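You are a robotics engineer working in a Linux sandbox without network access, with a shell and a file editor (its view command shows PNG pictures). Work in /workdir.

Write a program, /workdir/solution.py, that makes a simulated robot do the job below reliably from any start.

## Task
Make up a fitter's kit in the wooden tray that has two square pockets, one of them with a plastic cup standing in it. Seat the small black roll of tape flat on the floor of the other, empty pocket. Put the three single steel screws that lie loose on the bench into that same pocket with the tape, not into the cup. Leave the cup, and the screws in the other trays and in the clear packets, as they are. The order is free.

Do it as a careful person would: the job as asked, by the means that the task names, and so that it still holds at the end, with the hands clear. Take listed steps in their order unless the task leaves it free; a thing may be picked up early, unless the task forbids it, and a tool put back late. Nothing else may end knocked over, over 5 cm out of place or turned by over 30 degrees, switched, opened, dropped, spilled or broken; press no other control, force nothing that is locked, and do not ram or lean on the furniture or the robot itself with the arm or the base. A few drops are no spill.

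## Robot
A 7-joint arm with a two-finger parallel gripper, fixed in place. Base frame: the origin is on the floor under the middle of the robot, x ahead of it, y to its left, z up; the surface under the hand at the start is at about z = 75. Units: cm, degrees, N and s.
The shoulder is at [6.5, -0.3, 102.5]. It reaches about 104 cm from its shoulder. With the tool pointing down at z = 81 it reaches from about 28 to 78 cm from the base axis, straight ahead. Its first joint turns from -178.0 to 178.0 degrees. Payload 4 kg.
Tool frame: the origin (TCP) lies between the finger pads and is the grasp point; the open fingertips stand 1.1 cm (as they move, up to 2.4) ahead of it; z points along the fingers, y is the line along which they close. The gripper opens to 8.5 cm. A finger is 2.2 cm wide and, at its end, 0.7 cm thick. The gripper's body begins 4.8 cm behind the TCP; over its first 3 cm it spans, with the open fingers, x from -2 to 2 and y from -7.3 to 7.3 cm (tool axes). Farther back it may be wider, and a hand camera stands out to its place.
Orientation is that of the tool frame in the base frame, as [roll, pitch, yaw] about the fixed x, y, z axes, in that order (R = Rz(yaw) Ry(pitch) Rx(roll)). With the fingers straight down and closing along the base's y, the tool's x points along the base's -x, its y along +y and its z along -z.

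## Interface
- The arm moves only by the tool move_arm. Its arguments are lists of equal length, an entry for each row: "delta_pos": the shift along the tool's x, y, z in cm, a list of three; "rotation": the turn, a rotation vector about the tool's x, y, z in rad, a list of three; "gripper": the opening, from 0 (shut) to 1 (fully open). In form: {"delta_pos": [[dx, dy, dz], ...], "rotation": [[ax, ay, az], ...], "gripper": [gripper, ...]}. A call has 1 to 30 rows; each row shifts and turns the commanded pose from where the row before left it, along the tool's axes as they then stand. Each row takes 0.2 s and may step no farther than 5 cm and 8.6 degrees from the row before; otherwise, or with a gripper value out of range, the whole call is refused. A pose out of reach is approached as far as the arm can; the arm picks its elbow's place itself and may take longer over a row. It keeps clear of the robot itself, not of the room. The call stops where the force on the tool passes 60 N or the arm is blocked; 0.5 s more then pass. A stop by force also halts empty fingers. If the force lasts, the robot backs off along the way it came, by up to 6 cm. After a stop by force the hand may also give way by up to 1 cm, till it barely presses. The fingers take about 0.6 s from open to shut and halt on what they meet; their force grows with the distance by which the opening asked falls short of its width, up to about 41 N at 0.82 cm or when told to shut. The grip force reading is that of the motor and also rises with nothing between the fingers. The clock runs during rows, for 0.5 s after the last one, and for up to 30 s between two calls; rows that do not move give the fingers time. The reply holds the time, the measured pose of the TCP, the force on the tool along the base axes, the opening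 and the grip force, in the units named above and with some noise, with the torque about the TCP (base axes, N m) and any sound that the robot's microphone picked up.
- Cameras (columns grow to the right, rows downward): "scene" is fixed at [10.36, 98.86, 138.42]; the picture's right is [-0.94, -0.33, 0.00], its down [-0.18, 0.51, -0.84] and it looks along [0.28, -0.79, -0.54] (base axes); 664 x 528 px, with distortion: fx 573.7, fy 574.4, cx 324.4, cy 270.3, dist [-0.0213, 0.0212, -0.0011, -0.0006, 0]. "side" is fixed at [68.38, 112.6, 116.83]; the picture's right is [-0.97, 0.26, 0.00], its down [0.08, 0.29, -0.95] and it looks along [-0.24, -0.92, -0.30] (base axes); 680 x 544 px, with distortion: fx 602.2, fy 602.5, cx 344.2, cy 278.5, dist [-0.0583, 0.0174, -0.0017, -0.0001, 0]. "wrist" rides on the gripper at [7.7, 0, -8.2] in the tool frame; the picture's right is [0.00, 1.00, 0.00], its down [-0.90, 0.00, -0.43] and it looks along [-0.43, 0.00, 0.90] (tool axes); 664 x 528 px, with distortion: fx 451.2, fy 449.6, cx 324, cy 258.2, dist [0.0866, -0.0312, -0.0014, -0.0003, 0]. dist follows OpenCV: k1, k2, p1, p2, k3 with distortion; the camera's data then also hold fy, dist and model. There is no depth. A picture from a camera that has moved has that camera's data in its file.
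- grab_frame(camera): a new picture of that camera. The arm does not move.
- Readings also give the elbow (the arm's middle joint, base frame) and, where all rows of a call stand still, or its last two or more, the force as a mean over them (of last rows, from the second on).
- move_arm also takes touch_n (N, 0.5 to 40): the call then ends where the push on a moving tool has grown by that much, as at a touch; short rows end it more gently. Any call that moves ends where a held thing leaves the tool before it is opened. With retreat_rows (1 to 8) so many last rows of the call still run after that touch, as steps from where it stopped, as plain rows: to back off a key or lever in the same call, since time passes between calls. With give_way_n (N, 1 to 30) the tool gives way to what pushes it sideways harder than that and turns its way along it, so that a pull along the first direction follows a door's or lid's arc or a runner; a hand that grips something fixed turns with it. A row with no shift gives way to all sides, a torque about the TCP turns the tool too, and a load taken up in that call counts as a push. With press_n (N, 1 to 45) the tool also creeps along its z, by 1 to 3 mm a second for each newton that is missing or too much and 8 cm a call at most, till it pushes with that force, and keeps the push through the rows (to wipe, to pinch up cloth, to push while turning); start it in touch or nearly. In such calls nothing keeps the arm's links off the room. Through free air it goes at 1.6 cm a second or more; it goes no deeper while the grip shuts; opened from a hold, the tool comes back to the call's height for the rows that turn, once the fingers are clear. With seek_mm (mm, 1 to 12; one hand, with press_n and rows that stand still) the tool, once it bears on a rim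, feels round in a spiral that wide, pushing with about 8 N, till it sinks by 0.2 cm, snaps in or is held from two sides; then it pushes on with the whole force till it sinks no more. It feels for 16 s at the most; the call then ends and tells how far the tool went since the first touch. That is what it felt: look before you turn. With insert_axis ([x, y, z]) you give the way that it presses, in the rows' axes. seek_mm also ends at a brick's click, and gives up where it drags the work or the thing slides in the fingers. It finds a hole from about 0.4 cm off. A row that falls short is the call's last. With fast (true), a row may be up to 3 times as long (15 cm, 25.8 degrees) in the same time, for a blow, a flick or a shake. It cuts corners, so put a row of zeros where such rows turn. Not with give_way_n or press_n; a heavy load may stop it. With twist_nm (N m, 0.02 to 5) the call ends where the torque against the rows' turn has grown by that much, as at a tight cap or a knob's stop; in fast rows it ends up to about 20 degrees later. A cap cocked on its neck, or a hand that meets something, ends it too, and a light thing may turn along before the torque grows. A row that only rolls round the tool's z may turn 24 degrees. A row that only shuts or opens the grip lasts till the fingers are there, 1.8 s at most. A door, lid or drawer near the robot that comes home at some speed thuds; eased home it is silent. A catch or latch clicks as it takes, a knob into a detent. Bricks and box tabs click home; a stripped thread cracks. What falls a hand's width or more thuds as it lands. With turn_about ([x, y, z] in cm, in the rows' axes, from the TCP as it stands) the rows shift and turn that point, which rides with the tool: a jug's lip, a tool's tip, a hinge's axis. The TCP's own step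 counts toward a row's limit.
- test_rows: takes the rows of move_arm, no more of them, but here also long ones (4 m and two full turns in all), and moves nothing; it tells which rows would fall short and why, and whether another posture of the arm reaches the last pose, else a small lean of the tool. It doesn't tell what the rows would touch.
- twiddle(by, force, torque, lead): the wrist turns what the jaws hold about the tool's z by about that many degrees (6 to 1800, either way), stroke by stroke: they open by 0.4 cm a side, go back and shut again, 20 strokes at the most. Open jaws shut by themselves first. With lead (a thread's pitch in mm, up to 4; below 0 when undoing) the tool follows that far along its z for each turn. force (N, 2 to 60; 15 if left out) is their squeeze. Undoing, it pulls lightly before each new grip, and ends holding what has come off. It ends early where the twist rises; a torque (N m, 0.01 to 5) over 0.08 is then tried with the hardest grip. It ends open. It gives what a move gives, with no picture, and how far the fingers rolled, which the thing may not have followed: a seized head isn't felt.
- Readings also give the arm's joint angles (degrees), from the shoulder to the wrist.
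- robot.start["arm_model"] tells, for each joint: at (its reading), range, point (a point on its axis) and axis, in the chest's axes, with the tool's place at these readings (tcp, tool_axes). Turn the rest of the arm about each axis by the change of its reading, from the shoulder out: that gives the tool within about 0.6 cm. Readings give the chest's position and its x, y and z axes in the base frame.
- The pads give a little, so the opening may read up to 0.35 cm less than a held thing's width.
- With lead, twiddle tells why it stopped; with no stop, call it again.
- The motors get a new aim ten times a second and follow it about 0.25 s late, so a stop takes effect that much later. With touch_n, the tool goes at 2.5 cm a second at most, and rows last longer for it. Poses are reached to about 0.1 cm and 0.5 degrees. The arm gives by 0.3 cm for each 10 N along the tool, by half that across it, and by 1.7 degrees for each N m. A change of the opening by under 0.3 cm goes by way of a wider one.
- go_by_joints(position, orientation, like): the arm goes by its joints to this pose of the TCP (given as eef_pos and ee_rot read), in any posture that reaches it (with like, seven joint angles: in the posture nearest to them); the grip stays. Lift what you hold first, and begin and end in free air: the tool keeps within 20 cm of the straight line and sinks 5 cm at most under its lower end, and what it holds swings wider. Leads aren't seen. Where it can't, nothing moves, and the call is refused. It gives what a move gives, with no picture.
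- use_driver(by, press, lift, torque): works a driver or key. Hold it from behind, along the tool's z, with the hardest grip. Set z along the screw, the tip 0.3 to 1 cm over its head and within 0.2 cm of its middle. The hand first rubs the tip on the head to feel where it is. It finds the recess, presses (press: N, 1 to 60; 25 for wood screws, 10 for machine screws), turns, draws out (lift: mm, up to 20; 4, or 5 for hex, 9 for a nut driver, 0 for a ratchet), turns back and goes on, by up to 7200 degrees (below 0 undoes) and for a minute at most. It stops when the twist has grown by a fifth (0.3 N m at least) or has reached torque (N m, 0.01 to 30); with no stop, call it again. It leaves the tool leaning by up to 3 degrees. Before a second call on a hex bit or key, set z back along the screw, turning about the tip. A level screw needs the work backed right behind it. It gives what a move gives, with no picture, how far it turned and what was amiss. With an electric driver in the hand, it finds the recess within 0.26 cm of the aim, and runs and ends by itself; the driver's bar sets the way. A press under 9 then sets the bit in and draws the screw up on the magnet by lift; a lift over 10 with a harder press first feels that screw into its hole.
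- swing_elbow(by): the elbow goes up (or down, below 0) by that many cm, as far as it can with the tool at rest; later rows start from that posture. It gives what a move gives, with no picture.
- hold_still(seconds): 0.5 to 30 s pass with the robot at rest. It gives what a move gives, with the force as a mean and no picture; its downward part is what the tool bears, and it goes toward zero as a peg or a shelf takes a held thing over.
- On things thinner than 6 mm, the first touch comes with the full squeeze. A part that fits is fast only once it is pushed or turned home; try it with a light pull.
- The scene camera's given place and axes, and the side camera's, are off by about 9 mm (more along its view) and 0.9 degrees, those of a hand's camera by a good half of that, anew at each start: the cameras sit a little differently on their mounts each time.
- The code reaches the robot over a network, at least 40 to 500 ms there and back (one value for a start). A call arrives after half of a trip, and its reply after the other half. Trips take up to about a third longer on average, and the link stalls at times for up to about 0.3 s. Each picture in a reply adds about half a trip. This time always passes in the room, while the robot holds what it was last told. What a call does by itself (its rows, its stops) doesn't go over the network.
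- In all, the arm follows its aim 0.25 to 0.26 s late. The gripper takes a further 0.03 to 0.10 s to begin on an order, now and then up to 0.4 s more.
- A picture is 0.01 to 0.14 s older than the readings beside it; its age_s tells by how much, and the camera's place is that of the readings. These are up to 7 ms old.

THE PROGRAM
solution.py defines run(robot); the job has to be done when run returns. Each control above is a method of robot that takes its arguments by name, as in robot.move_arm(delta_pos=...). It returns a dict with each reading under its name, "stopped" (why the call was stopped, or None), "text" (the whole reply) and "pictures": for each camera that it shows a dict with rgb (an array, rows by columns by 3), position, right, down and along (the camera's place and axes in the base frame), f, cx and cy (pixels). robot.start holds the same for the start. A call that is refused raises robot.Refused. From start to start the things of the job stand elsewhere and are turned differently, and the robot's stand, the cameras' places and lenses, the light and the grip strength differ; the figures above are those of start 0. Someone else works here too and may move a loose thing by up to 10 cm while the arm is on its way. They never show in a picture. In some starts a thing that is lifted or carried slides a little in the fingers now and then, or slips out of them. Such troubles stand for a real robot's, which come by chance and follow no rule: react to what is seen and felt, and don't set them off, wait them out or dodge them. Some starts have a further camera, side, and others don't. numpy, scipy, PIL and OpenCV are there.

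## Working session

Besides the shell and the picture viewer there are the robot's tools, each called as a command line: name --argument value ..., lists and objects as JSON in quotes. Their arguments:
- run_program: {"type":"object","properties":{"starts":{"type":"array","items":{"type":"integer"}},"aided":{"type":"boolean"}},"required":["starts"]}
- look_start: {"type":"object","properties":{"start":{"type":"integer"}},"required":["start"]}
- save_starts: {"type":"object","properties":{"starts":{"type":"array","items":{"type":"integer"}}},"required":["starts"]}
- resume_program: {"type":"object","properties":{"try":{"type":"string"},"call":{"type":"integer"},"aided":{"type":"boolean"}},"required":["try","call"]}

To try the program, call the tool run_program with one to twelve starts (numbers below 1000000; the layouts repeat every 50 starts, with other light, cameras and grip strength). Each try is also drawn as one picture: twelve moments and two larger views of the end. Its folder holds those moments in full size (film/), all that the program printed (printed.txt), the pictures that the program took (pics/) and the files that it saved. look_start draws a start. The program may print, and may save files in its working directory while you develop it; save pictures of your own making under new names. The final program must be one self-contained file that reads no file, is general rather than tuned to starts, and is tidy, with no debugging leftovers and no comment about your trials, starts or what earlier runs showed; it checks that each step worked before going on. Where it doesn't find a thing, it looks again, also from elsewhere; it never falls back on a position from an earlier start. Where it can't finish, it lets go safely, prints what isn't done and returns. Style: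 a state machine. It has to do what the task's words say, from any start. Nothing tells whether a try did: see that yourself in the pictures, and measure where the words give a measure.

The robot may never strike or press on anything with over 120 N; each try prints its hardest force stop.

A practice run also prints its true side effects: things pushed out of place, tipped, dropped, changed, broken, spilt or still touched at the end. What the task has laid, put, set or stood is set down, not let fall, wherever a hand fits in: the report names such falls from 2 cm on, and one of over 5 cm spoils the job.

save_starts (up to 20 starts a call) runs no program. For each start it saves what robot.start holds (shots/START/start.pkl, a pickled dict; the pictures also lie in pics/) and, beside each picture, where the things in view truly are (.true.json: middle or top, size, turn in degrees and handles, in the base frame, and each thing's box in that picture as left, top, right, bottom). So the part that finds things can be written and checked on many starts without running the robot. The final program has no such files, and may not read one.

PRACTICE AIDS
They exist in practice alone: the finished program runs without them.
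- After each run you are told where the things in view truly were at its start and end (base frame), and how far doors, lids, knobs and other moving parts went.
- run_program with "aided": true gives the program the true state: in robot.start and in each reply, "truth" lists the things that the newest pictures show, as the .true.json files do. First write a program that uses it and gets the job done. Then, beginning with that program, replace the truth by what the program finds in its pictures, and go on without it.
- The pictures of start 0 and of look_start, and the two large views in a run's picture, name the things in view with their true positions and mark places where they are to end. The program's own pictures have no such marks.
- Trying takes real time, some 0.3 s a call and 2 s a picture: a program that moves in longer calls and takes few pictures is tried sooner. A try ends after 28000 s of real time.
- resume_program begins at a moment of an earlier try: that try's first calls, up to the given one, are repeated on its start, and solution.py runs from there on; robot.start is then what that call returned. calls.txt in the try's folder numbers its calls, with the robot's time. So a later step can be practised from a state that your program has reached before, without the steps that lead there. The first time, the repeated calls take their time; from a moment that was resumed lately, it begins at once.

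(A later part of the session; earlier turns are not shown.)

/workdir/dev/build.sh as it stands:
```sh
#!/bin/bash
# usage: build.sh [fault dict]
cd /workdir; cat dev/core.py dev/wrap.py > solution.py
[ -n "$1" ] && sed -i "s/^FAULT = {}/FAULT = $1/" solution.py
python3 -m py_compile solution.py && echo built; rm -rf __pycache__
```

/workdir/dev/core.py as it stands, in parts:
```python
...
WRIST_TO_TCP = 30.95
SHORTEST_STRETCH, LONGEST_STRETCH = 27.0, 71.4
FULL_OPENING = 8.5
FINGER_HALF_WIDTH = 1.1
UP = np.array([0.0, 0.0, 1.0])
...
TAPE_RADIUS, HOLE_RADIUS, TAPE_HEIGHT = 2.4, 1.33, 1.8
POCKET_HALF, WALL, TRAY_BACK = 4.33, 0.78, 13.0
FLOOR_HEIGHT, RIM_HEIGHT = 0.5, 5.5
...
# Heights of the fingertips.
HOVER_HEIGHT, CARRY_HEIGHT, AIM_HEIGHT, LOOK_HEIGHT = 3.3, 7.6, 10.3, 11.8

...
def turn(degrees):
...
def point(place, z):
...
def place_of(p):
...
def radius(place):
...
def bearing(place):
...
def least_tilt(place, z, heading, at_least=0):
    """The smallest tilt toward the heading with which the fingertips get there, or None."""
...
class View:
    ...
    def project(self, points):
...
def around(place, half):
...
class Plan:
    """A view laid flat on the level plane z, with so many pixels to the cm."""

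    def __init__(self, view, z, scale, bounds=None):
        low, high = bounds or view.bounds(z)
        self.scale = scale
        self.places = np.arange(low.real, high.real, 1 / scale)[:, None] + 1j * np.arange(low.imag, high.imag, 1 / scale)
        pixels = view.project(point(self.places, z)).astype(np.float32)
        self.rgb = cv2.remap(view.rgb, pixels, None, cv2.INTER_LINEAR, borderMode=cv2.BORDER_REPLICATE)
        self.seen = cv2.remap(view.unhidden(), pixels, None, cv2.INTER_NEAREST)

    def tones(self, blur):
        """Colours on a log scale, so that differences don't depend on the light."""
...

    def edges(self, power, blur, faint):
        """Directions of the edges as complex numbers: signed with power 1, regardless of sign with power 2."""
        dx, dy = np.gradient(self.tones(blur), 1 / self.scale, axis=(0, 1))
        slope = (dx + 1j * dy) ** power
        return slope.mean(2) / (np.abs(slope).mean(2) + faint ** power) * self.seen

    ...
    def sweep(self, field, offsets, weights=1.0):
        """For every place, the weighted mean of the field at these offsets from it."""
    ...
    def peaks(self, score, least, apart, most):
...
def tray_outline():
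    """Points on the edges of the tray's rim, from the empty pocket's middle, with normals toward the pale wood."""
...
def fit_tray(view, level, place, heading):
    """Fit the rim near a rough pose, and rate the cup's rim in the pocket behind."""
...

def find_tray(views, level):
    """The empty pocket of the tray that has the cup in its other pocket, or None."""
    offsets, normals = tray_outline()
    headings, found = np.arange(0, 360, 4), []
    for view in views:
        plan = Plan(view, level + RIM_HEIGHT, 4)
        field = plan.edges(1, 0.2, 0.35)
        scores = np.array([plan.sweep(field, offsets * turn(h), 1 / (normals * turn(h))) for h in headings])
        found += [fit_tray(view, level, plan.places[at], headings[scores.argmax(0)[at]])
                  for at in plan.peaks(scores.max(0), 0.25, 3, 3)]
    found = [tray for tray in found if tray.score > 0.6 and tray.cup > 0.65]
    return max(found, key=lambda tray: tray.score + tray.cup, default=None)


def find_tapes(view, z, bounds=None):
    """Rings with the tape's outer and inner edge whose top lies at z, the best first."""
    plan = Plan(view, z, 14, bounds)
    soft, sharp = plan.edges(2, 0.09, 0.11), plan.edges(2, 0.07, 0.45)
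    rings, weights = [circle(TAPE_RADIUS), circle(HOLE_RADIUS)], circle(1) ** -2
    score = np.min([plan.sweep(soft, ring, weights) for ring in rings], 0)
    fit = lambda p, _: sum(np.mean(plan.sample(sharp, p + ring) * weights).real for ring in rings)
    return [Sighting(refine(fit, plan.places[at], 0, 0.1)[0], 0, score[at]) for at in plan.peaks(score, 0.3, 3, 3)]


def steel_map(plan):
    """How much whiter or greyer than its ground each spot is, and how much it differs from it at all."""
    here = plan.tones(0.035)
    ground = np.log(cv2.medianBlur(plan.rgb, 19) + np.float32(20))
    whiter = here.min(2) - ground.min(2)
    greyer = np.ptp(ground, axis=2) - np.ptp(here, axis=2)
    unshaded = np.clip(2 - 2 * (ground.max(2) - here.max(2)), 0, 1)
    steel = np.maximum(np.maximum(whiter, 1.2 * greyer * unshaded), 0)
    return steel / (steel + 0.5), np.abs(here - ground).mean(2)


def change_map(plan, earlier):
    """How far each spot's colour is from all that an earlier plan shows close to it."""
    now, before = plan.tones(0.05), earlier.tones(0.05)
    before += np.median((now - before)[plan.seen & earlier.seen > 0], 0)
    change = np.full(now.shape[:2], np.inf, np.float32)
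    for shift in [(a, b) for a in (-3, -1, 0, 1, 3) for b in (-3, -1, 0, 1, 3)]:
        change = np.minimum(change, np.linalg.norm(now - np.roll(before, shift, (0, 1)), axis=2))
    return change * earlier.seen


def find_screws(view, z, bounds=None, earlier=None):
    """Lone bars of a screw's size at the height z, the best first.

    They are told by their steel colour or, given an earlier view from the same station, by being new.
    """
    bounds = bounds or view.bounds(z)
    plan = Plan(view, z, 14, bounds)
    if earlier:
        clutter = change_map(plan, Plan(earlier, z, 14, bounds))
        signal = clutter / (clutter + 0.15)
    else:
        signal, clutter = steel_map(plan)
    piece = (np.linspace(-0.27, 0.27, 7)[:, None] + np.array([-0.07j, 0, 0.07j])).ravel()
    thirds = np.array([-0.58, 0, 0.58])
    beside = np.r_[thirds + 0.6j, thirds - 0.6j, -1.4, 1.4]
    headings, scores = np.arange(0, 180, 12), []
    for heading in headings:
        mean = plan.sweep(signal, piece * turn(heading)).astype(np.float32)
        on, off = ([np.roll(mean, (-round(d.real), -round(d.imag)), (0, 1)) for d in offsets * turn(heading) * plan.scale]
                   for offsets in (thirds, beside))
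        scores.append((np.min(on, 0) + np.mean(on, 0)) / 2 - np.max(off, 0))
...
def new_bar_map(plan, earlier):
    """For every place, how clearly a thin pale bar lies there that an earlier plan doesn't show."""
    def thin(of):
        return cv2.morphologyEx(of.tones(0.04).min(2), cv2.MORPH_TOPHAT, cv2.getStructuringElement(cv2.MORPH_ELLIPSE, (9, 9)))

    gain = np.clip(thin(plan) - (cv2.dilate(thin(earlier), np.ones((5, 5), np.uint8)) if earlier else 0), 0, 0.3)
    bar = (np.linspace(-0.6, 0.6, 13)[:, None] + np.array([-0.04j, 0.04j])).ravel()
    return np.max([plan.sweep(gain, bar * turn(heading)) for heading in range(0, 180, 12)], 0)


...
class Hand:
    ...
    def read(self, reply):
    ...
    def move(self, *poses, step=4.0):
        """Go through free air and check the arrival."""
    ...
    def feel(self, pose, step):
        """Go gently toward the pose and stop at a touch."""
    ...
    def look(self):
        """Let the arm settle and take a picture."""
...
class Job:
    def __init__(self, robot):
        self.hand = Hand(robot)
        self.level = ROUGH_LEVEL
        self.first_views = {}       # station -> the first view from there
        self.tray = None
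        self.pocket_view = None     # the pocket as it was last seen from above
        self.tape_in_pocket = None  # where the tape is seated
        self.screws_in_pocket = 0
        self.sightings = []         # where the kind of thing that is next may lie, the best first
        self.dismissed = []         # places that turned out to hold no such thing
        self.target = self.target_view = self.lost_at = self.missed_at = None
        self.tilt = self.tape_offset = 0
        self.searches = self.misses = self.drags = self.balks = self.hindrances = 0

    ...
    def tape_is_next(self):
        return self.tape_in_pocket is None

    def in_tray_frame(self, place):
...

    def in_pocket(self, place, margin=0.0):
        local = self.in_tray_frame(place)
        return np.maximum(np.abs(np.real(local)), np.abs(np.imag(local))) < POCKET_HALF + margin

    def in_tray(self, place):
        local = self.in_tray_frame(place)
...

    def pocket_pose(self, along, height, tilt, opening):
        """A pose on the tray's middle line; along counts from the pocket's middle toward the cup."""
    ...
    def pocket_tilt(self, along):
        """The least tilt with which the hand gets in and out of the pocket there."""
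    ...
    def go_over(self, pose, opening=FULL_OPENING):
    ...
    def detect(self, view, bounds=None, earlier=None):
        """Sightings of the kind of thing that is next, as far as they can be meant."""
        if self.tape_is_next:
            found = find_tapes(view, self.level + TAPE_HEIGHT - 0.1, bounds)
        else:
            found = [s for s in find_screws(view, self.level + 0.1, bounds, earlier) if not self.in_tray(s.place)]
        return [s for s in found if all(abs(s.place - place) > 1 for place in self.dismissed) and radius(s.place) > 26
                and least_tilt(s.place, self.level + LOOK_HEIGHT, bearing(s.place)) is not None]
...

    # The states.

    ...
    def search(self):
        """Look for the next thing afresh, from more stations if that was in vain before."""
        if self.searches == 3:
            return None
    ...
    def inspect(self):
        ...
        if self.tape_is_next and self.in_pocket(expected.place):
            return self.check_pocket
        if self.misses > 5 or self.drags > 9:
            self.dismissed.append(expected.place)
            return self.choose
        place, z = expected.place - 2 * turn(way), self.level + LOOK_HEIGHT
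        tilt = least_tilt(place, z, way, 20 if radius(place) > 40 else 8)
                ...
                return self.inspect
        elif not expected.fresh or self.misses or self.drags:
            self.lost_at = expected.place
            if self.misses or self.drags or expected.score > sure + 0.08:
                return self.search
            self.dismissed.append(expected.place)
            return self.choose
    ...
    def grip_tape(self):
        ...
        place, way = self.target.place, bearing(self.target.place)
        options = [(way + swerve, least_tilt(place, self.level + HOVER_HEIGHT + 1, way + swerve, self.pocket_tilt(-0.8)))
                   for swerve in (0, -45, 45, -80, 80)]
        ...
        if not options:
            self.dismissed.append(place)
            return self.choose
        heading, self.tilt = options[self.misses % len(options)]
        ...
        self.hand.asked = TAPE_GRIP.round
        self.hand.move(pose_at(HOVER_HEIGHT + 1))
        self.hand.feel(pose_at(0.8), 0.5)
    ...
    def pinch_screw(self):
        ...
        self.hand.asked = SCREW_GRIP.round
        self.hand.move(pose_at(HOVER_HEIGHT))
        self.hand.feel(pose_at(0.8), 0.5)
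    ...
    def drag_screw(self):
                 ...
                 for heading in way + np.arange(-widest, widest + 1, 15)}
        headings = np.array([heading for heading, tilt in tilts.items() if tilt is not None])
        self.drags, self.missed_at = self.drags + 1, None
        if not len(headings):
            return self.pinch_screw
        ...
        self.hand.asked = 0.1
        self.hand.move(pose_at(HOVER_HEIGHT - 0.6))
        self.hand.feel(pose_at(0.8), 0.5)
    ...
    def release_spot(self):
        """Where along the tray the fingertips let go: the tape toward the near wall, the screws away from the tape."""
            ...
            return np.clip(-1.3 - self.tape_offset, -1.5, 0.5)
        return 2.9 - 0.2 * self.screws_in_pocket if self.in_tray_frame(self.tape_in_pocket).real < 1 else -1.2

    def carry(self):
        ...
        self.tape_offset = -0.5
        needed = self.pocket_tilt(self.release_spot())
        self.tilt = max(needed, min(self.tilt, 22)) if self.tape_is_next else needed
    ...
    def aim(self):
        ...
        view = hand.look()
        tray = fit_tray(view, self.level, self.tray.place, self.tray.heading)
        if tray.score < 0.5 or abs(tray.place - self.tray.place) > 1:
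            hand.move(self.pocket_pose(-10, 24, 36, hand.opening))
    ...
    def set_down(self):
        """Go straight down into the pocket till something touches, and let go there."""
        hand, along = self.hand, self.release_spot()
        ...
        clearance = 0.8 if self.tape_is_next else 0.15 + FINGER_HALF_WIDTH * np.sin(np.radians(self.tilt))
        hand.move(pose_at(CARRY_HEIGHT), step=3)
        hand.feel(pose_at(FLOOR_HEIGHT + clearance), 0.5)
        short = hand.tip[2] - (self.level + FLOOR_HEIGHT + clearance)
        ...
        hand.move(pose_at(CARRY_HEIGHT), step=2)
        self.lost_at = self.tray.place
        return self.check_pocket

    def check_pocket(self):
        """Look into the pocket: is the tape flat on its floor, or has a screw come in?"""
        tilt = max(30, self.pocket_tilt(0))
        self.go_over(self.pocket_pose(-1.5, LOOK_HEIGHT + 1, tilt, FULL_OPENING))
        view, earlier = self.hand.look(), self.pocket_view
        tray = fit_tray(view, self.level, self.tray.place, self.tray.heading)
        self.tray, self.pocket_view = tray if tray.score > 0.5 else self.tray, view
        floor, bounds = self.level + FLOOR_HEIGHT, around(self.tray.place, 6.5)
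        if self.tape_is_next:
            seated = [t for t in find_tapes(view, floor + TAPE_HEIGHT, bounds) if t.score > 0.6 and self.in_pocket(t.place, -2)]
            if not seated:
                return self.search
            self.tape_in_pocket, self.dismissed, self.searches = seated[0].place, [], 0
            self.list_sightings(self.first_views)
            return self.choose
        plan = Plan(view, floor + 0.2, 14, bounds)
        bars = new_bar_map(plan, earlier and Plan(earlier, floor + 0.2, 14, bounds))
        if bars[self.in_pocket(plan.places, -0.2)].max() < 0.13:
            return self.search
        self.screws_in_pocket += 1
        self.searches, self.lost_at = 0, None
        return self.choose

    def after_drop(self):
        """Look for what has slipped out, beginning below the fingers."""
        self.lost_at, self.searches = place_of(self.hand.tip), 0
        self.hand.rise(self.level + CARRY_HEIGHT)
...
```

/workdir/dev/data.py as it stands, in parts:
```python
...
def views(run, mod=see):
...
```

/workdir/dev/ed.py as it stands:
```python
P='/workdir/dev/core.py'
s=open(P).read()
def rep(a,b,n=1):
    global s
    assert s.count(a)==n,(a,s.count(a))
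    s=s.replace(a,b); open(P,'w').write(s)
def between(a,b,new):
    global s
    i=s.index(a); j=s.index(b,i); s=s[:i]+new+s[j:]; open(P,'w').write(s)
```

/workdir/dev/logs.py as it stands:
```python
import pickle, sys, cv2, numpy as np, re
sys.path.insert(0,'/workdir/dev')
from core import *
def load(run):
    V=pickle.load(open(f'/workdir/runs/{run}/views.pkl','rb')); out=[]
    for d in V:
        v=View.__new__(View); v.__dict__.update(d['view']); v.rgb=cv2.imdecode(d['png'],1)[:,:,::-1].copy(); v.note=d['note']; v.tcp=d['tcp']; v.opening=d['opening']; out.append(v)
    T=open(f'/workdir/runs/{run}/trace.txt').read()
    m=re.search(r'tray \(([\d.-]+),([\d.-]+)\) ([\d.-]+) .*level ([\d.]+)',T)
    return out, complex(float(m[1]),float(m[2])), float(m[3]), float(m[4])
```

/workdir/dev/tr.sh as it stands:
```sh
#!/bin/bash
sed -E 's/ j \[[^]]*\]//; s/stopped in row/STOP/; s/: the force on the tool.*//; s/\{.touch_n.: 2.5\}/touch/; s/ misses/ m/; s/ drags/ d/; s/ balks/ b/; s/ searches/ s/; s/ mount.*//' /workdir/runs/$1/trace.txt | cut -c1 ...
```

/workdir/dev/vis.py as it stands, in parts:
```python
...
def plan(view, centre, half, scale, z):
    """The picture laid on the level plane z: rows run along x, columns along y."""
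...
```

```bash
cd /workdir; python3 - <<'E'
import sys; sys.path.insert(0,'/workdir/dev')
from ed import *
between("def steel_map(plan):","def find_screws(",'''def steel_map(plan):
    """How much whiter or greyer than its ground each spot is, and how much it differs from it at all."""
    here, ground = plan.tones(0.035), plan.ground()
    whiter = here.min(2) - ground.min(2)
    greyer = np.ptp(ground, axis=2) - np.ptp(here, axis=2)
    unshaded = np.clip(2 - 2 * (ground.max(2) - here.max(2)), 0, 1)
    steel = np.maximum(np.maximum(whiter, 1.2 * greyer * unshaded), 0)
    return steel / (steel + 0.5), np.abs(here - ground).mean(2)


def change_map(plan, earlier):
    """How much each spot stands out from its ground in a way that an earlier plan doesn't show close to it."""
    now, before = (of.tones(0.05) - of.ground() for of in (plan, earlier))
    change = np.linalg.norm(now, axis=2)
    for shift in [(a, b) for a in (-2, 0, 2) for b in (-2, 0, 2)]:
        change = np.minimum(change, np.linalg.norm(now - np.roll(before, shift, (0, 1)), axis=2))
    change *= earlier.seen
    return change / (change + 0.15), change


''')
rep("""    if earlier:
        clutter = change_map(plan, Plan(earlier, z, 14, bounds))
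        signal = clutter / (clutter + 0.15)
    else:
        signal, clutter = steel_map(plan)
""","""    signal, clutter = change_map(plan, Plan(earlier, z, 14, bounds)) if earlier else steel_map(plan)
""")
rep("""    def edges(self, power""",'''    def ground(self):
        """The tones with all that is as thin as a screw left out."""
        return np.log(cv2.medianBlur(self.rgb, int(1.3 * self.scale) | 1) + np.float32(20))

    def edges(self, power''')
E
cat > tmp/a.py <<'E'
import sys,glob; sys.path.insert(0,'/workdir/dev')
from logs import *
from multiprocessing import Pool
def one(r):
    run=r[5:]; V,p,h,level=load(run); first=V[:7]; out=[]; grp=[]
    T=open(r+'/trace.txt').read()
    for i,v in enumerate(V+[None]):
        if v is not None and v.note=='search': grp.append(v); continue
        if grp:
            F=[]
            for k,g in enumerate(grp[:7]):
                F+=[(s.score,s.place,k) for s in find_screws(g,level+.1,None,first[k]) if radius(s.place)>26 and not(abs(((s.place-p)/turn(h)).imag)<5.2 and -5.2<((s.place-p)/turn(h)).real<14) and least_tilt(s.place,level+LOOK_HEIGHT,bearing(s.place)) is not None]
            F.sort(key=lambda x:-x[0]); G=[]
            for f in F:
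                m=[g for g in G if abs(g[0][1]-f[1])<1]
                m[0].append(f) if m else G.append([f])
            out.append(run[9:]+' n%d '%len(grp)+'  '.join('(%.0f,%.0f) '%(g[0][1].real,g[0][1].imag)+'/'.join('%.2f'%f[0] for f in g[:3]) for g in G[:4])); grp=[]
    return out
with Pool(2) as P: print('\n'.join(sum(P.map(one,sorted(glob.glob('runs/018_*'))+['runs/016_start2']),[])))
E
python3 tmp/a.py; grep -h -A0 "tray (" runs/018*/trace.txt | awk '$5=="c0.00"||$5<"c0.4"{print $4}' | sort | uniq -c | tr '\n' ' '
```

```text
104 n4 (39,54) 0.61/0.45/0.43  (54,23) 0.30/0.13  (19,55) 0.23  (21,55) 0.23
104 n4 (41,54) 0.75/0.72/0.63  (48,17) 0.25  (21,55) 0.24  (20,29) 0.22
106 n4 (54,44) 0.47/0.47  (3,44) 0.28  (17,57) 0.25  (24,30) 0.21
106 n4 (70,16) 0.36/0.36  (54,28) 0.35  (16,57) 0.26  (33,19) 0.19
110 n4 (48,50) 0.63/0.62/0.61  (53,12) 0.27  (54,17) 0.19  (79,42) 0.19
110 n4 (79,6) 0.31  (14,53) 0.21  (26,53) 0.19  (26,24) 0.17
113 n4 (29,53) 0.70/0.62/0.60  (-8,40) 0.25  (48,12) 0.25/0.20  (15,33) 0.22
113 n4 (29,55) 0.69/0.57/0.52  (48,12) 0.21  (18,53) 0.21  (33,9) 0.20/0.11
114 n4 (43,55) 0.71/0.58/0.51  (50,49) 0.26/0.18/0.18  (43,22) 0.22  (52,40) 0.21
114 n4 (74,9) 0.38/0.29  (-9,40) 0.35  (18,53) 0.34  (9,40) 0.28
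69 n4 (70,10) 0.44/0.23  (33,14) 0.27  (9,42) 0.24  (97,-13) 0.20
69 n4 (69,10) 0.42  (9,42) 0.23  (97,-13) 0.19  (21,42) 0.18
69 n4 (69,12) 0.37  (9,42) 0.29  (21,42) 0.26  (14,33) 0.23
69 n14 (69,13) 0.41/0.34/0.23  (9,42) 0.28  (48,17) 0.24/0.22  (33,14) 0.23/0.11
69 n14 (69,13) 0.41/0.30/0.27  (87,48) 0.25  (50,17) 0.21  (43,28) 0.20
2 n4 (40,76) 0.73  (-6,44) 0.28  (18,33) 0.23/0.21  (53,22) 0.21/0.12
     56        1 s0.51       1 s0.52       2 s0.53       1 s0.63       1 s0.65       1 s0.72       2 s0.74       3 s0.75       6 s0.76       3 s0.77       4 s0.78       1 s0.79 
```

```bash
cd /workdir; python3 - <<'E'
import sys; sys.path.insert(0,'/workdir/dev')
from ed import *
between("def change_map(plan, earlier):","def find_screws(",'''def change_map(plan, earlier):
    """How much each spot stands out from its ground with a colour that an earlier plan doesn't show close to it."""
    now, before = plan.tones(0.05), earlier.tones(0.05)
    ground = plan.ground()
    before += cv2.GaussianBlur(ground - earlier.ground(), (0, 0), plan.scale)
    change = np.linalg.norm(now - ground, axis=2) * earlier.seen
    for shift in [(a, b) for a in (-3, -1, 0, 1, 3) for b in (-3, -1, 0, 1, 3)]:
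        change = np.minimum(change, np.linalg.norm(now - np.roll(before, shift, (0, 1)), axis=2))
    return change / (change + 0.15), change


''')
E
python3 tmp/a.py
```

```text
104 n4 (39,54) 0.68/0.52/0.44  (22,24) 0.26  (22,23) 0.19  (54,24) 0.17
104 n4 (41,54) 0.79/0.72/0.72  (48,17) 0.21  (-8,42) 0.16  (21,42) 0.14
106 n4 (54,44) 0.49/0.47  (74,59) 0.15  (17,57) 0.15  (50,27) 0.14
106 n4 (70,16) 0.39/0.39  (43,33) 0.18  (21,57) 0.15  (15,33) 0.15
110 n4 (48,50) 0.69/0.64/0.58  (26,40) 0.23  (26,53) 0.19  (19,33) 0.19
110 n4 (79,6) 0.35  (75,40) 0.16  (46,12) 0.16  (75,38) 0.16
113 n4 (29,53) 0.71/0.65/0.61  (17,33) 0.16  (48,13) 0.15/0.15/0.15  (21,53) 0.15
113 n4 (29,55) 0.73/0.62/0.56  (43,21) 0.19  (48,12) 0.18/0.17/0.12  (-8,40) 0.14
114 n4 (43,55) 0.68/0.55/0.54  (52,40) 0.21  (78,42) 0.19  (17,34) 0.16
114 n4 (74,9) 0.42/0.34  (52,40) 0.18  (52,41) 0.18  (42,23) 0.16
69 n4 (70,10) 0.43  (16,54) 0.19/0.07  (16,33) 0.18  (18,33) 0.17
69 n4 (69,10) 0.54/0.19  (16,54) 0.24  (84,23) 0.14  (21,54) 0.14
69 n4 (69,12) 0.35  (25,25) 0.22  (54,27) 0.14  (48,17) 0.12
69 n14 (69,12) 0.43/0.40/0.16  (48,17) 0.22/0.22/0.08  (53,70) 0.19  (18,33) 0.15
69 n14 (69,12) 0.45/0.42/0.22  (47,17) 0.19/0.17/0.15  (14,33) 0.15  (50,17) 0.15
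2 n4 (40,76) 0.76  (53,22) 0.22  (19,57) 0.20  (26,57) 0.17
```

```bash
cd /workdir; python3 - <<'E'
import sys; sys.path.insert(0,'/workdir/dev')
from ed import *
rep("LOOK_HEIGHT = 3.3, 7.6, 10.3, 11.8","LOOK_HEIGHT = 6.5, 7.6, 10.3, 11.8")
between("def find_tray(views, level):","def find_tapes(",'''def list_trays(view, level, headings):
    """The best fits of the rim in a view, near any of these headings."""
    offsets, normals = tray_outline()
    plan = Plan(view, level + RIM_HEIGHT, 4)
    field = plan.edges(1, 0.2, 0.35)
    scores = np.array([plan.sweep(field, offsets * turn(h), 1 / (normals * turn(h))) for h in headings])
    return [fit_tray(view, level, plan.places[at], headings[scores.argmax(0)[at]])
            for at in plan.peaks(scores.max(0), 0.2, 3, 3)]


def find_tray(views, level):
    """The empty pocket of the tray that has the cup in its other pocket, or None."""
    found = [tray for view in views for tray in list_trays(view, level, np.arange(0, 360, 4))
             if tray.score > 0.55 and tray.cup > 0.6]
    return max(found, key=lambda tray: tray.score + tray.cup, default=None)


def follow_tray(view, level, tray):
    """The best fit of the rim at or near a known pose."""
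    found = [fit_tray(view, level, tray.place, tray.heading)] + list_trays(view, level, tray.heading + np.arange(-8, 9, 4))
    return max(found, key=lambda fit: fit.score - 0.01 * abs(fit.place - tray.place))


''')
rep("""        self.dismissed = []         # places that turned out to hold no such thing
""","""        self.in_vain = []           # places where it was sought in vain, once for each time
""")
between("    def in_tray(self, place):","    def pocket_pose(",'''    def in_tray(self, place, margin=0.0):
        local, wall = self.in_tray_frame(place), WALL + margin
        return -POCKET_HALF - wall < local.real < TRAY_BACK + wall and abs(local.imag) < POCKET_HALF + wall

''')
between("        return [s for s in found if all(abs(s.place - place) > 1 for place in self.dismissed)","    # The states.",'''        return [s for s in found if radius(s.place) > NEAREST_RADIUS
                and least_tilt(s.place, self.level + LOOK_HEIGHT, bearing(s.place)) is not None]

    def trust(self, sighting):
        """A sighting's score, weighed by what was tried there and by where a thing went missing."""
        near_loss = self.lost_at is not None and abs(sighting.place - self.lost_at) < 12
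        return (sighting.score + sighting.fresh * (0.06 if near_loss else -0.06)
                - 0.12 * sum(abs(sighting.place - place) < 1 for place in self.in_vain))

    def list_sightings(self, views):
        found = []
        for station, view in views.items():
            found += self.detect(view)
            if not self.tape_is_next and self.first_views[station] is not view:
                found += self.detect(view, earlier=self.first_views[station])
        least = (0.66 if self.tape_is_next else 0.3) - 0.05 * min(self.searches, 2)
        self.sightings = []
        for sighting in sorted(found, key=self.trust, reverse=True):
            if self.trust(sighting) > least and all(abs(sighting.place - other.place) > 1.2 for other in self.sightings):
                self.sightings.append(sighting)

''')
rep("SHORTEST_STRETCH, LONGEST_STRETCH = 27.0, 71.4\n","SHORTEST_STRETCH, LONGEST_STRETCH = 27.0, 71.4\nNEAREST_RADIUS = 26.0\n")
rep("if self.searches == 3:","if self.searches == 4:")
rep("""            self.dismissed.append(expected.place)
            return self.choose
        place, z =""","""            self.in_vain += [expected.place] * 2
            return self.choose
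        place, z =""")
between("        elif not expected.fresh or self.misses or self.drags:","        if self.tape_is_next:\n            return self.grip_tape",'''        elif not expected.fresh or self.misses or self.drags:
            self.lost_at = expected.place
            self.in_vain.append(expected.place)
            return self.search if self.misses or self.drags else self.choose
''')
rep("""            self.dismissed.append(place)
""","""            self.in_vain += [place] * 2
""")
rep("self.level + HOVER_HEIGHT + 1, way + swerve","self.level + HOVER_HEIGHT, way + swerve")
rep("pose_at(HOVER_HEIGHT + 1)","pose_at(HOVER_HEIGHT)",2)
rep("pose_at(HOVER_HEIGHT - 0.6)","pose_at(HOVER_HEIGHT)")
rep("""        headings = np.array([heading for heading, tilt in tilts.items() if tilt is not None])
""","""        headings = np.array([heading for heading, tilt in tilts.items() if tilt is not None
                             and not any(self.in_tray(place + along * turn(heading), 2) for along in (3, -length))])
""")
rep("needed = self.pocket_tilt(self.release_spot())","needed = self.pocket_tilt(max(self.release_spot(), 0))")
rep("self.pocket_tilt(-0.8)","self.pocket_tilt(0)")
between("        tray = fit_tray(view, self.level, self.tray.place, self.tray.heading)\n        if tray.score < 0.5 or","        if self.tape_is_next:\n            tip =",'''        tray = follow_tray(view, self.level, self.tray)
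        if tray.score < (0.4 if self.balks else 0.55) or abs(tray.place - self.tray.place) > 2.5:
            hand.move(self.pocket_pose(-12, 24, 36, hand.opening))
            self.tray = find_tray([hand.look()], self.level) or self.tray
            self.balks += 1
            return self.aim if self.balks < 4 else None
        self.tray = tray
''')
rep("""        hand.move(pose_at(CARRY_HEIGHT), step=3)
        hand.feel(""","""        hand.move(self.pocket_pose(0, CARRY_HEIGHT, self.tilt, opening),
                  self.pocket_pose(0.8 * along, 5.9 if self.tape_is_next else 4.8, self.tilt, opening), step=2.2)
        hand.feel(""")
rep("Go straight down into the pocket","Go down into the pocket")
rep("        self.lost_at = self.tray.place\n        return self.check_pocket","        return self.check_pocket")
between("    def check_pocket(self):","    def after_drop(self):",'''    def check_pocket(self):
        """Look into the pocket: is the tape flat on its floor, or has a screw come in?"""
        self.lost_at = place_of(self.hand.tip)
        self.go_over(self.pocket_pose(-1.5, LOOK_HEIGHT + 1, max(30, self.pocket_tilt(0)), FULL_OPENING))
        view = self.hand.look()
        self.tray = max(follow_tray(view, self.level, self.tray), self.tray._replace(score=0.5), key=lambda tray: tray.score)
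        floor = self.level + FLOOR_HEIGHT
        plan = Plan(view, floor + 0.2, 14, around(0, 6), self.tray)
        earlier, self.pocket_plan = self.pocket_plan, plan
        if self.tape_is_next:
            found = find_tapes(view, floor + TAPE_HEIGHT, around(self.tray.place, 6.5))
            seated = [tape for tape in found if tape.score > 0.6 and self.in_pocket(tape.place, -2)]
            if not seated:
                return self.search
            self.tape_spot, self.in_vain, self.searches = self.in_tray_frame(seated[0].place), [], 0
            self.list_sightings(self.first_views)
            return self.choose
        inside = np.maximum(np.abs(plan.places.real), np.abs(plan.places.imag)) < POCKET_HALF - 0.2
        if new_bar_map(plan, earlier)[inside].max() < 0.13:
            return self.search
        self.screws_in_pocket, self.searches = self.screws_in_pocket + 1, 0
        return self.choose

''')
rep("""        self.pocket_view = None     # the pocket as it was last seen from above
        self.tape_in_pocket = None  # where the tape is seated
""","""        self.pocket_plan = None     # the pocket as it was last seen from above
        self.tape_spot = None       # where in the pocket the tape is seated
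""")
rep("return self.tape_in_pocket is None","return self.tape_spot is None")
rep("self.in_tray_frame(self.tape_in_pocket).real < 1","self.tape_spot.real < 1")
rep("(cv2.dilate(thin(earlier), np.ones((5, 5), np.uint8)) if earlier else 0)","cv2.dilate(thin(earlier), np.ones((5, 5), np.uint8))")
rep('''with so many pixels to the cm."""

    def __init__(self, view, z, scale, bounds=None):''','''with so many pixels to the cm; in a tray's frame if one is given."""

    def __init__(self, view, z, scale, bounds=None, frame=None):''')
rep("""        pixels = view.project(point(self.places, z)).astype(np.float32)
""","""        places = frame.place + self.places * turn(frame.heading) if frame else self.places
        pixels = view.project(point(places, z)).astype(np.float32)
""")
rep("self.lost_at, self.searches = place_of(self.hand.tip), 0","self.lost_at, self.in_vain, self.searches = place_of(self.hand.tip), [], 0")
between("    def in_pocket(self","    def in_tray(self",'''    def in_pocket(self, place, margin=0.0):
        local = self.in_tray_frame(place)
        return max(abs(local.real), abs(local.imag)) < POCKET_HALF + margin

''')
E
grep -n "dismissed\|pocket_view\|tape_in_pocket" dev/core.py; rm -rf dev/__pycache__; dev/build.sh "dict(screw=2,tape=1)"; python3 -m pyflakes dev/core.py 2>/dev/null
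```

```text
built
```

run_program --starts '[69,110,102,103,111]'

```text
start 69: the program ran to its end; ended at 413 s after 226 calls; force stops 0; side effects: none; picture: runs/019_start69/film.png
truly, at the start (base frame, cm): black insulating tape middle [31.9, 54.9, 75.9], turned 180.0 degrees; divided wooden tray near part top [81.5, 12.7, 75.7], turned 11.0 degrees; screw middle [36.4, 31.4, 75.2], turned -49.0 degrees; screw middle [45.8, 56.6, 75.2], turned 164.0 degrees; screw middle [43.8, 44.8, 75.2], turned 52.0 degrees; spare phone middle [31.4, 23.2, 75.5], turned -82.0 degrees
truly, at the end (base frame, cm): black insulating tape middle [80.1, 12.2, 76.6], turned 115.0 degrees; divided wooden tray near part top [81.5, 12.5, 75.7], turned 12.0 degrees; screw middle [84.7, 13.2, 75.9], turned -70.0 degrees; screw middle [83.6, 13.0, 75.9], turned 111.0 degrees; screw middle [84.1, 13.0, 75.9], turned 106.0 degrees; divided wooden tray middle [85.7, 13.4, 77.9], turned 12.0 degrees; plastic cup middle [90.4, 14.4, 79.5], turned -89.0 degrees; screw tray middle [79.8, 27.7, 77.9], turned -29.0 degrees; oil bottle cap middle [62.4, 15.5, 76.6], turned 111.0 degrees; clear wrapper middle [65.9, 24.4, 75.6], its own corners [[62.2, 24.5, 75.6], [66.6, 20.7, 76.4], [69.8, 24.1, 75.3], [65.3, 28.1, 76.2]], 100% lying open; small oil bottle middle [60.3, 14.7, 76.5], turned 111.0 degrees; blanking plate middle [98.3, 17.4, 76.5], turned 32.0 degrees; pink string middle [62.2, 19.1, 75.4]; blanking plate middle [100.5, 10.8, 76.1], turned 149.0 degrees; blanking plate middle [100.4, 15.3, 75.5], turned 8.0 degrees; blanking plate middle [102.4, 13.2, 76.5], turned -32.0 degrees
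truly, parts that move: piano switch rocker turns from 0 (shut) to 10 (open) degrees: 0 at the start, 0 to 0 on the way, -0 at the end; earbud case lid turns from 0 (shut) to 100 (open) degrees: -0 at the start, -0 to -0 on the way, -0 at the end; piano switch rocker turns from 0 (shut) to 10 (open) degrees: 0 at the start, 0 to 0 on the way, 0 at the end; piano switch rocker turns from 0 (shut) to 10 (open) degrees: 0 at the start, 0 to 0 on the way, 0 at the end
V | i T c DROP i T c a DROP i T c a s k | i p c FAULT@(44.25,45.23) DROP SEARCH | i p i d i p c FAULT@(55.96,40.57) DROP SEARCH | i p c a s k | i p c a s k | i p i d i p c a s k | .

start 110: the program ran to its end; ended at 433 s after 226 calls; force stops 0; side effects: none; picture: runs/019_start110/film.png
truly, at the start (base frame, cm): black insulating tape middle [35.2, 31.6, 75.9], turned -38.0 degrees; divided wooden tray near part top [86.5, 7.7, 75.7], turned 11.0 degrees; screw middle [44.9, 48.3, 75.2], turned 97.0 degrees; screw middle [28.7, 40.1, 75.2], turned -164.0 degrees; screw middle [34.9, 50.9, 75.2], turned -103.0 degrees; spare phone middle [36.4, 18.2, 75.5], turned -82.0 degrees
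truly, at the end (base frame, cm): black insulating tape middle [85.0, 7.0, 76.6], turned -96.0 degrees; divided wooden tray near part top [86.5, 7.3, 75.7], turned 12.0 degrees; screw middle [89.3, 7.8, 75.9], turned 98.0 degrees; screw middle [88.7, 7.9, 75.9], turned 105.0 degrees; screw middle [88.2, 7.7, 75.9], turned 111.0 degrees; divided wooden tray middle [90.7, 8.2, 77.9], turned 12.0 degrees; plastic cup middle [95.3, 9.2, 79.5], turned -89.0 degrees; screw tray middle [84.8, 22.7, 77.9], turned -29.0 degrees; oil bottle cap middle [67.4, 10.5, 76.6], turned 111.0 degrees; clear wrapper middle [71.0, 19.4, 75.6], its own corners [[67.2, 19.5, 75.6], [71.6, 15.7, 76.4], [74.8, 19.1, 75.3], [70.3, 23.0, 76.2]], 100% lying open; blanking plate middle [103.3, 12.4, 76.5], turned 32.0 degrees; small oil bottle middle [65.3, 9.6, 76.5], turned 111.0 degrees; pink string middle [67.2, 14.1, 75.4]; blanking plate middle [105.5, 5.8, 76.1], turned 149.0 degrees; blanking plate middle [105.4, 10.3, 75.5], turned 8.0 degrees; blanking plate middle [107.4, 8.2, 76.5], turned -32.0 degrees
truly, parts that move: earbud case lid turns from 0 (shut) to 100 (open) degrees: -0 at the start, -0 to -0 on the way, -0 at the end; piano switch rocker turns from 0 (shut) to 10 (open) degrees: -0 at the start, -0 to -0 on the way, -0 at the end; piano switch rocker turns from 0 (shut) to 10 (open) degrees: 0 at the start, 0 to 0 on the way, 0 at the end; piano switch rocker turns from 0 (shut) to 10 (open) degrees: -0 at the start, -0 to -0 on the way, -0 at the end; piano switch rocker turns from 0 (shut) to 10 (open) degrees: 0 at the start, 0 to 0 on the way, 0 at the end
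V | i T c FAULT@(44.35,41.43) DROP i i T c DROP i | SEARCH | i T i i T c a s k | i p c a s k | i p c FAULT@(36.31,53.10) DROP SEARCH | i p c FAULT@(38.39,56.51) DROP SEARCH | i p c a s k | i p c a s k | .

start 102: the program ran to its end; ended at 395 s after 182 calls; force stops 0; side effects: none; picture: runs/019_start102/film.png
truly, at the start (base frame, cm): black insulating tape middle [41.1, 60.2, 75.9], turned -136.0 degrees; screw middle [40.7, 66.5, 75.2], turned 170.0 degrees; screw middle [42.7, 78.2, 75.2], turned 117.0 degrees; screw middle [43.2, 53.7, 75.2], turned 90.0 degrees; spare phone middle [36.4, 28.2, 75.5], turned -82.0 degrees; blanking plate middle [50.4, 32.4, 76.8], turned 180.0 degrees; earbud case lid middle [44.9, 18.2, 77.4], turned to -0.0 degrees (shut 0.0, open 100.0); earbud case middle [44.9, 18.3, 76.0], turned -42.0 degrees; blanking plate middle [56.8, 33.5, 78.2], turned -97.0 degrees; blanking plate middle [55.3, 32.7, 76.6], turned 37.0 degrees; blanking plate middle [55.6, 30.0, 76.5], turned -180.0 degrees; green bottle cap middle [54.1, 26.2, 76.2], turned -90.0 degrees; fennel sachet middle [55.5, 26.1, 75.4], its own corners [[51.4, 29.6, 75.4], [51.4, 22.6, 75.4], [59.5, 22.6, 75.4], [59.5, 29.6, 75.4]], 100% lying open; blanking plate middle [59.2, 33.9, 76.4], turned -97.0 degrees
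truly, at the end (base frame, cm): black insulating tape middle [84.8, 17.4, 76.6], turned -172.0 degrees; divided wooden tray near part top [86.3, 17.7, 75.7], turned 11.0 degrees; screw middle [88.7, 18.1, 75.9], turned 108.0 degrees; screw middle [88.2, 17.9, 75.9], turned 119.0 degrees; screw middle [89.2, 18.2, 75.9], turned 97.0 degrees; divided wooden tray middle [90.6, 18.5, 77.9], turned 11.0 degrees; plastic cup middle [95.2, 19.4, 79.5], turned -90.0 degrees; screw tray middle [84.8, 32.7, 77.9], turned -29.0 degrees; oil bottle cap middle [67.4, 20.5, 76.6], turned 111.0 degrees; clear wrapper middle [71.0, 29.4, 75.6], its own corners [[67.2, 29.5, 75.6], [71.6, 25.7, 76.4], [74.8, 29.1, 75.3], [70.3, 33.0, 76.2]], 100% lying open; blanking plate middle [103.3, 22.4, 76.5], turned 32.0 degrees; small oil bottle middle [65.3, 19.6, 76.5], turned 111.0 degrees; pink string middle [67.2, 24.1, 75.4]; blanking plate middle [105.5, 15.8, 76.1], turned 149.0 degrees; blanking plate middle [105.4, 20.3, 75.5], turned 8.0 degrees; piano switch rocker middle [77.5, 39.2, 76.6], turned to -0.0 degrees (shut 0.0, open 10.0)
truly, parts that move: earbud case lid turns from 0 (shut) to 100 (open) degrees: -0 at the start, -0 to -0 on the way, -0 at the end; piano switch rocker turns from 0 (shut) to 10 (open) degrees: 0 at the start, 0 to 0 on the way, -0 at the end; piano switch rocker turns from 0 (shut) to 10 (open) degrees: 0 at the start, 0 to 0 on the way, 0 at the end; piano switch rocker turns from 0 (shut) to 10 (open) degrees: 0 at the start, 0 to 0 on the way, 0 at the end; piano switch rocker turns from 0 (shut) to 10 (open) degrees: 0 at the start, 0 to 0 on the way, 0 at the end
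V | i T c a s k | i p c FAULT@(45.14,56.07) DROP SEARCH | i p c a s k | i d i d i d i p c a s k | i d i p c a s k | .

start 103: the program ran to its end; ended at 403 s after 224 calls; force stops 0; side effects: none; picture: runs/019_start103/film.png
truly, at the start (base frame, cm): black insulating tape middle [34.3, 43.2, 75.9], turned -146.0 degrees; divided wooden tray near part top [86.5, 17.7, 75.7], turned 11.0 degrees; screw middle [45.6, 40.8, 75.2], turned 89.0 degrees; screw middle [37.8, 73.6, 75.2], turned 58.0 degrees; screw middle [48.7, 65.4, 75.2], turned -92.0 degrees; earbud case lid middle [44.9, 18.2, 77.4], turned to -0.0 degrees (shut 0.0, open 100.0); earbud case middle [44.9, 18.4, 76.0], turned -42.0 degrees; black phone middle [54.9, 15.1, 75.9], turned -71.0 degrees; green bottle cap middle [54.1, 26.2, 76.2], turned -90.0 degrees; spare phone middle [36.4, 28.2, 75.5], turned -82.0 degrees; blanking plate middle [50.4, 32.4, 76.8], turned 180.0 degrees; fennel sachet middle [55.5, 26.1, 75.4], its own corners [[51.4, 29.6, 75.4], [51.4, 22.6, 75.4], [59.5, 22.6, 75.4], [59.5, 29.6, 75.4]], 100% lying open; blanking plate middle [55.6, 30.0, 76.5], turned -180.0 degrees; blanking plate middle [56.8, 33.5, 78.2], turned -97.0 degrees; blanking plate middle [55.3, 32.7, 76.6], turned 37.0 degrees; small oil bottle middle [65.3, 19.7, 76.5], turned 111.0 degrees
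truly, at the end (base frame, cm): black insulating tape middle [84.6, 17.4, 76.6], turned 161.0 degrees; divided wooden tray near part top [86.3, 17.7, 75.7], turned 11.0 degrees; screw middle [88.0, 17.9, 75.9], turned 97.0 degrees; screw middle [89.0, 18.2, 75.9], turned -73.0 degrees; screw middle [88.6, 18.0, 75.9], turned -83.0 degrees; divided wooden tray middle [90.6, 18.5, 77.9], turned 11.0 degrees; plastic cup middle [95.3, 19.4, 79.5], turned -90.0 degrees; screw tray middle [84.8, 32.7, 77.9], turned -29.0 degrees; oil bottle cap middle [67.4, 20.5, 76.6], turned 111.0 degrees; clear wrapper middle [70.9, 29.4, 75.6], its own corners [[67.2, 29.5, 75.6], [71.6, 25.7, 76.4], [74.8, 29.1, 75.3], [70.3, 33.1, 76.2]], 100% lying open; small oil bottle middle [65.3, 19.7, 76.5], turned 111.0 degrees; pink string middle [67.2, 24.1, 75.4]; blanking plate middle [103.3, 22.4, 76.5], turned 32.0 degrees; blanking plate middle [105.5, 15.8, 76.1], turned 149.0 degrees; blanking plate middle [105.4, 20.3, 75.5], turned 8.0 degrees; piano switch rocker middle [77.5, 39.2, 76.6], turned to -0.0 degrees (shut 0.0, open 10.0)
truly, parts that move: earbud case lid turns from 0 (shut) to 100 (open) degrees: -0 at the start, -0 to -0 on the way, -0 at the end; piano switch rocker turns from 0 (shut) to 10 (open) degrees: 0 at the start, 0 to 0 on the way, -0 at the end; piano switch rocker turns from 0 (shut) to 10 (open) degrees: 0 at the start, 0 to 0 on the way, 0 at the end; piano switch rocker turns from 0 (shut) to 10 (open) degrees: 0 at the start, 0 to 0 on the way, 0 at the end; piano switch rocker turns from 0 (shut) to 10 (open) degrees: 0 at the start, 0 to 0 on the way, 0 at the end
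V | i T c FAULT@(66.35,35.66) DROP i T c a s k | i d i d i p c a s k | i p c a FAULT@(75.43,15.44) DROP SEARCH | i d i p c FAULT@(74.37,16.33) DROP SEARCH | i p c a s k | i d i p c a s k | .

start 111: the program ran to its end; ended at 388 s after 185 calls; force stops 0; side effects: none; picture: runs/019_start111/film.png
truly, at the start (base frame, cm): black insulating tape middle [29.2, 27.3, 75.9], turned 103.0 degrees; divided wooden tray near part top [81.5, 7.7, 75.7], turned 11.0 degrees; screw middle [45.0, 54.4, 75.2], turned -47.0 degrees; screw middle [26.1, 33.2, 75.2], turned 63.0 degrees; spare phone middle [31.4, 18.2, 75.5], turned -82.0 degrees
truly, at the end (base frame, cm): black insulating tape middle [80.0, 7.5, 76.6], turned 65.0 degrees; divided wooden tray near part top [81.4, 7.8, 75.7], turned 11.0 degrees; screw middle [84.4, 8.4, 75.9], turned -73.0 degrees; screw middle [83.8, 8.3, 75.9], turned 106.0 degrees; screw middle [83.3, 8.0, 75.9], turned 113.0 degrees; divided wooden tray middle [85.7, 8.6, 77.9], turned 11.0 degrees; plastic cup middle [90.4, 9.5, 79.5], turned -90.0 degrees; screw tray middle [79.8, 22.7, 77.9], turned -29.0 degrees; oil bottle cap middle [62.4, 10.5, 76.6], turned 111.0 degrees; clear wrapper middle [66.0, 19.4, 75.6], its own corners [[62.2, 19.5, 75.6], [66.6, 15.7, 76.4], [69.8, 19.1, 75.3], [65.3, 23.0, 76.2]], 100% lying open; blanking plate middle [98.3, 12.4, 76.5], turned 32.0 degrees; small oil bottle middle [60.3, 9.6, 76.5], turned 111.0 degrees; pink string middle [62.2, 14.1, 75.4]; blanking plate middle [100.5, 5.8, 76.1], turned 149.0 degrees; blanking plate middle [100.4, 10.3, 75.5], turned 8.0 degrees; piano switch rocker middle [72.5, 29.2, 76.6], turned to -0.0 degrees (shut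 0.0, open 10.0)
truly, parts that move: piano switch rocker turns from 0 (shut) to 10 (open) degrees: 0 at the start, 0 to 0 on the way, 0 at the end; piano switch rocker turns from 0 (shut) to 10 (open) degrees: 0 at the start, 0 to 0 on the way, 0 at the end; earbud case lid turns from 0 (shut) to 100 (open) degrees: -0 at the start, -0 to -0 on the way, -0 at the end; piano switch rocker turns from 0 (shut) to 10 (open) degrees: -0 at the start, -0 to -0 on the way, -0 at the end; piano switch rocker turns from 0 (shut) to 10 (open) degrees: -0 at the start, -0 to -0 on the way, -0 at the end; piano switch rocker turns from 0 (shut) to 10 (open) degrees: 0 at the start, 0 to 0 on the way, 0 at the end; piano switch rocker turns from 0 (shut) to 10 (open) degrees: -0 at the start, -0 to -0 on the way, -0 at the end; piano switch rocker turns from 0 (shut) to 10 (open) degrees: -0 at the start, -0 to -0 on the way, -0 at the end
V | i T c FAULT@(30.65,29.16) DROP i T c a s k | i p c FAULT@(43.82,52.71) DROP SEARCH | i p c a FAULT@(69.98,5.65) DROP SEARCH | i p c a s k | i p c a s k | i d i p c a s k | .
```

```bash
cd /workdir; dev/tr.sh 019_start69 | awk '/^GRIP_TAPE/{n++} n>=1&&n<=2' | grep -v target | head -34;  dev/tr.sh 019_start110 | grep -B4 AFTER_DROP | sed -n 7,11p; dev/tr.sh 019_start102 | awk '/^DRAG/{p=1} /^CARRY/{p=0} p' | grep -E "target|press"; dev/tr.sh 019_start102 | grep -A7 SET_DOWN | head -16
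```

```text
GRIP_TAPE m 0 d 0 b 0 s 0 in 0
   t49 tip [32.14 55.24 82.22] err 0.12 F [0.0, 0.3, 0.7] open 6.85/0N  
   t52 tip [31.89 55.24 76.35] err 0.19 F [0.3, -0.4, -0.6] open 6.80/0N touch 
   t54 tip [31.94 55.31 75.94] err 0.03 F [0.8, 0.5, 0.6] open 4.80/20N  
   t55 tip [32.15 55.36 81.73] err 0.09 F [-0.2, 0.0, 0.3] open 4.80/19N  
CARRY m 0 d 0 b 0 s 0 in 0
   t56 tip [32.19 55.39 82.75] err 0.09 F [-1.0, 0.5, 0.1] open 4.72/0N  
   t57 tip [32.94 56.77 82.66] err 1.74 F [-0.2, 0.0, 0.9] open 3.82/0N  
AFTER_DROP m 0 d 0 b 0 s 0 in 0
INSPECT m 0 d 0 b 0 s 0 in 0
   t57 tip [32.94 56.8  82.7 ] err 2.84 F [-0.6, 0.1, 0.7] open 3.82/0N  STOP 1: the held thing left the tool; th
   t58 tip [32.88 56.72 85.55] err 0.09 F [0.1, 0.3, 1.1] open 3.84/0N  
   t59 tip [32.09 54.9  87.04] err 0.07 F [-0.6, 0.1, -0.7] open 8.50/0N  
GRIP_TAPE m 0 d 0 b 0 s 0 in 0
   t62 tip [32.44 55.42 82.19] err 0.14 F [-0.3, -0.1, 0.7] open 6.86/0N  
   t65 tip [32.39 55.28 76.58] err 0.08 F [-0.2, -1.0, 0.2] open 6.86/0N touch 
   t67 tip [32.43 55.37 76.08] err 0.01 F [-1.2, 0.7, 0.2] open 4.65/22N  
   t68 tip [32.42 55.42 81.7 ] err 0.04 F [0.1, 0.0, -1.8] open 4.65/22N  
CARRY m 0 d 0 b 0 s 0 in 0
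   t69 tip [32.4  55.37 82.79] err 0.07 F [-0.1, -0.9, -0.3] open 4.65/22N  
   t70 tip [33.78 58.25 82.87] err 0.04 F [0.5, -0.4, -0.1] open 4.65/22N  
   t75 tip [69.53 10.25 82.99] err 0.26 F [0.3, -0.9, -0.7] open 4.65/21N  
AIM m 0 d 0 b 0 s 0 in 0
   t76 tip [70.6  10.4  84.79] err 0.52 F [0.2, -0.2, 0.3] open 3.61/0N  STOP 3: the held thing left the tool; th
  tray (81.50,12.59) 11.3 s0.77 c0.89 level 75.24 offset -0.50
AFTER_DROP m 0 d 0 b 0 s 0 in 0
INSPECT m 0 d 0 b 0 s 0 in 0
   t78 tip [70.56 10.31 85.52] err 0.10 F [0.5, -0.3, 0.3] open 3.81/0N  
   t79 tip [68.66 10.13 87.01] err 0.07 F [0.0, -0.9, -0.3] open 8.54/0N  
CARRY m 0 d 0 b 0 s 0 in 0
   t76 tip [38.6  44.48 82.82] err 0.10 F [0.8, 0.4, -0.5] open 4.87/23N  
   t78 tip [46.71 55.62 82.71] err 0.15 F [0.0, -1.3, 0.1] open 4.81/22N  
   t80 tip [58.06 45.33 82.68] err 42.93 F [1.5, -2.2, 0.3] open 3.81/0N  STOP 7: the held thing left the tool; th
AFTER_DROP m 0 d 0 b 0 s 0 in 0
   t237 tip [40.62 73.81 75.6 ] err 1.56 F [2.6, 5.0, 10.5] open 0.00/26N {'press_n': 2} 
  target (38.94,72.74) 162 s0.39 
   t257 tip [36.54 67.38 75.36] err 0.53 F [1.2, 1.9, 6.1] open 0.01/25N {'press_n': 2} 
  target (35.99,66.01) 163 s0.39 
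   t274 tip [34.99 64.18 75.13] err 0.13 F [1.4, 1.4, 3.8] open 0.00/29N {'press_n': 2} 
  target (34.56,62.78) 163 s0.39 
   t342 tip [38.62 62.38 75.21] err 0.30 F [1.4, 1.5, 4.6] open 0.01/29N {'press_n': 2} 
  target (38.09,60.97) 159 s0.38 
SET_DOWN m 0 d 0 b 0 s 0 in 0
   t79 tip [86.02 17.67 81.12] err 0.07 F [0.7, 1.0, -0.5] open 4.83/34N  
   t82 tip [85.95 17.61 77.11] err 0.63 F [-0.6, 0.0, 0.1] open 4.77/30N touch STOP 10
   t84 tip [85.89 17.58 77.33] err 0.02 F [0.3, -0.2, -0.8] open 5.37/0N  
   t86 tip [85.83 17.51 82.77] err 0.14 F [0.5, -0.2, -0.2] open 5.37/0N  
CHECK_POCKET m 0 d 0 b 0 s 0 in 0
   t87 tip [85.87 17.57 85.62] err 0.14 F [-0.7, 0.7, 0.3] open 5.37/0N  
   t89 tip [85.09 17.51 87.96] err 0.10 F [1.1, 0.3, -0.4] open 8.51/0N  
--
SET_DOWN m 0 d 0 b 0 s 1 in 0
   t201 tip [88.74 18.25 79.88] err 0.13 F [0.1, -0.2, -0.5] open 1.76/6N  
   t204 tip [89.41 18.32 76.39] err 0.11 F [-0.2, -0.4, 0.9] open 1.76/6N touch 
   t205 tip [89.4  18.31 76.53] err 0.03 F [0.0, -0.3, 0.8] open 1.98/0N  
   t212 tip [89.27 18.28 82.85] err 0.04 F [-0.4, 0.5, -0.6] open 2.36/0N  
CHECK_POCKET m 0 d 0 b 0 s 1 in 0
   t213 tip [89.23 18.21 85.41] err 0.12 F [-0.2, -0.5, -0.5] open 2.36/0N  
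```

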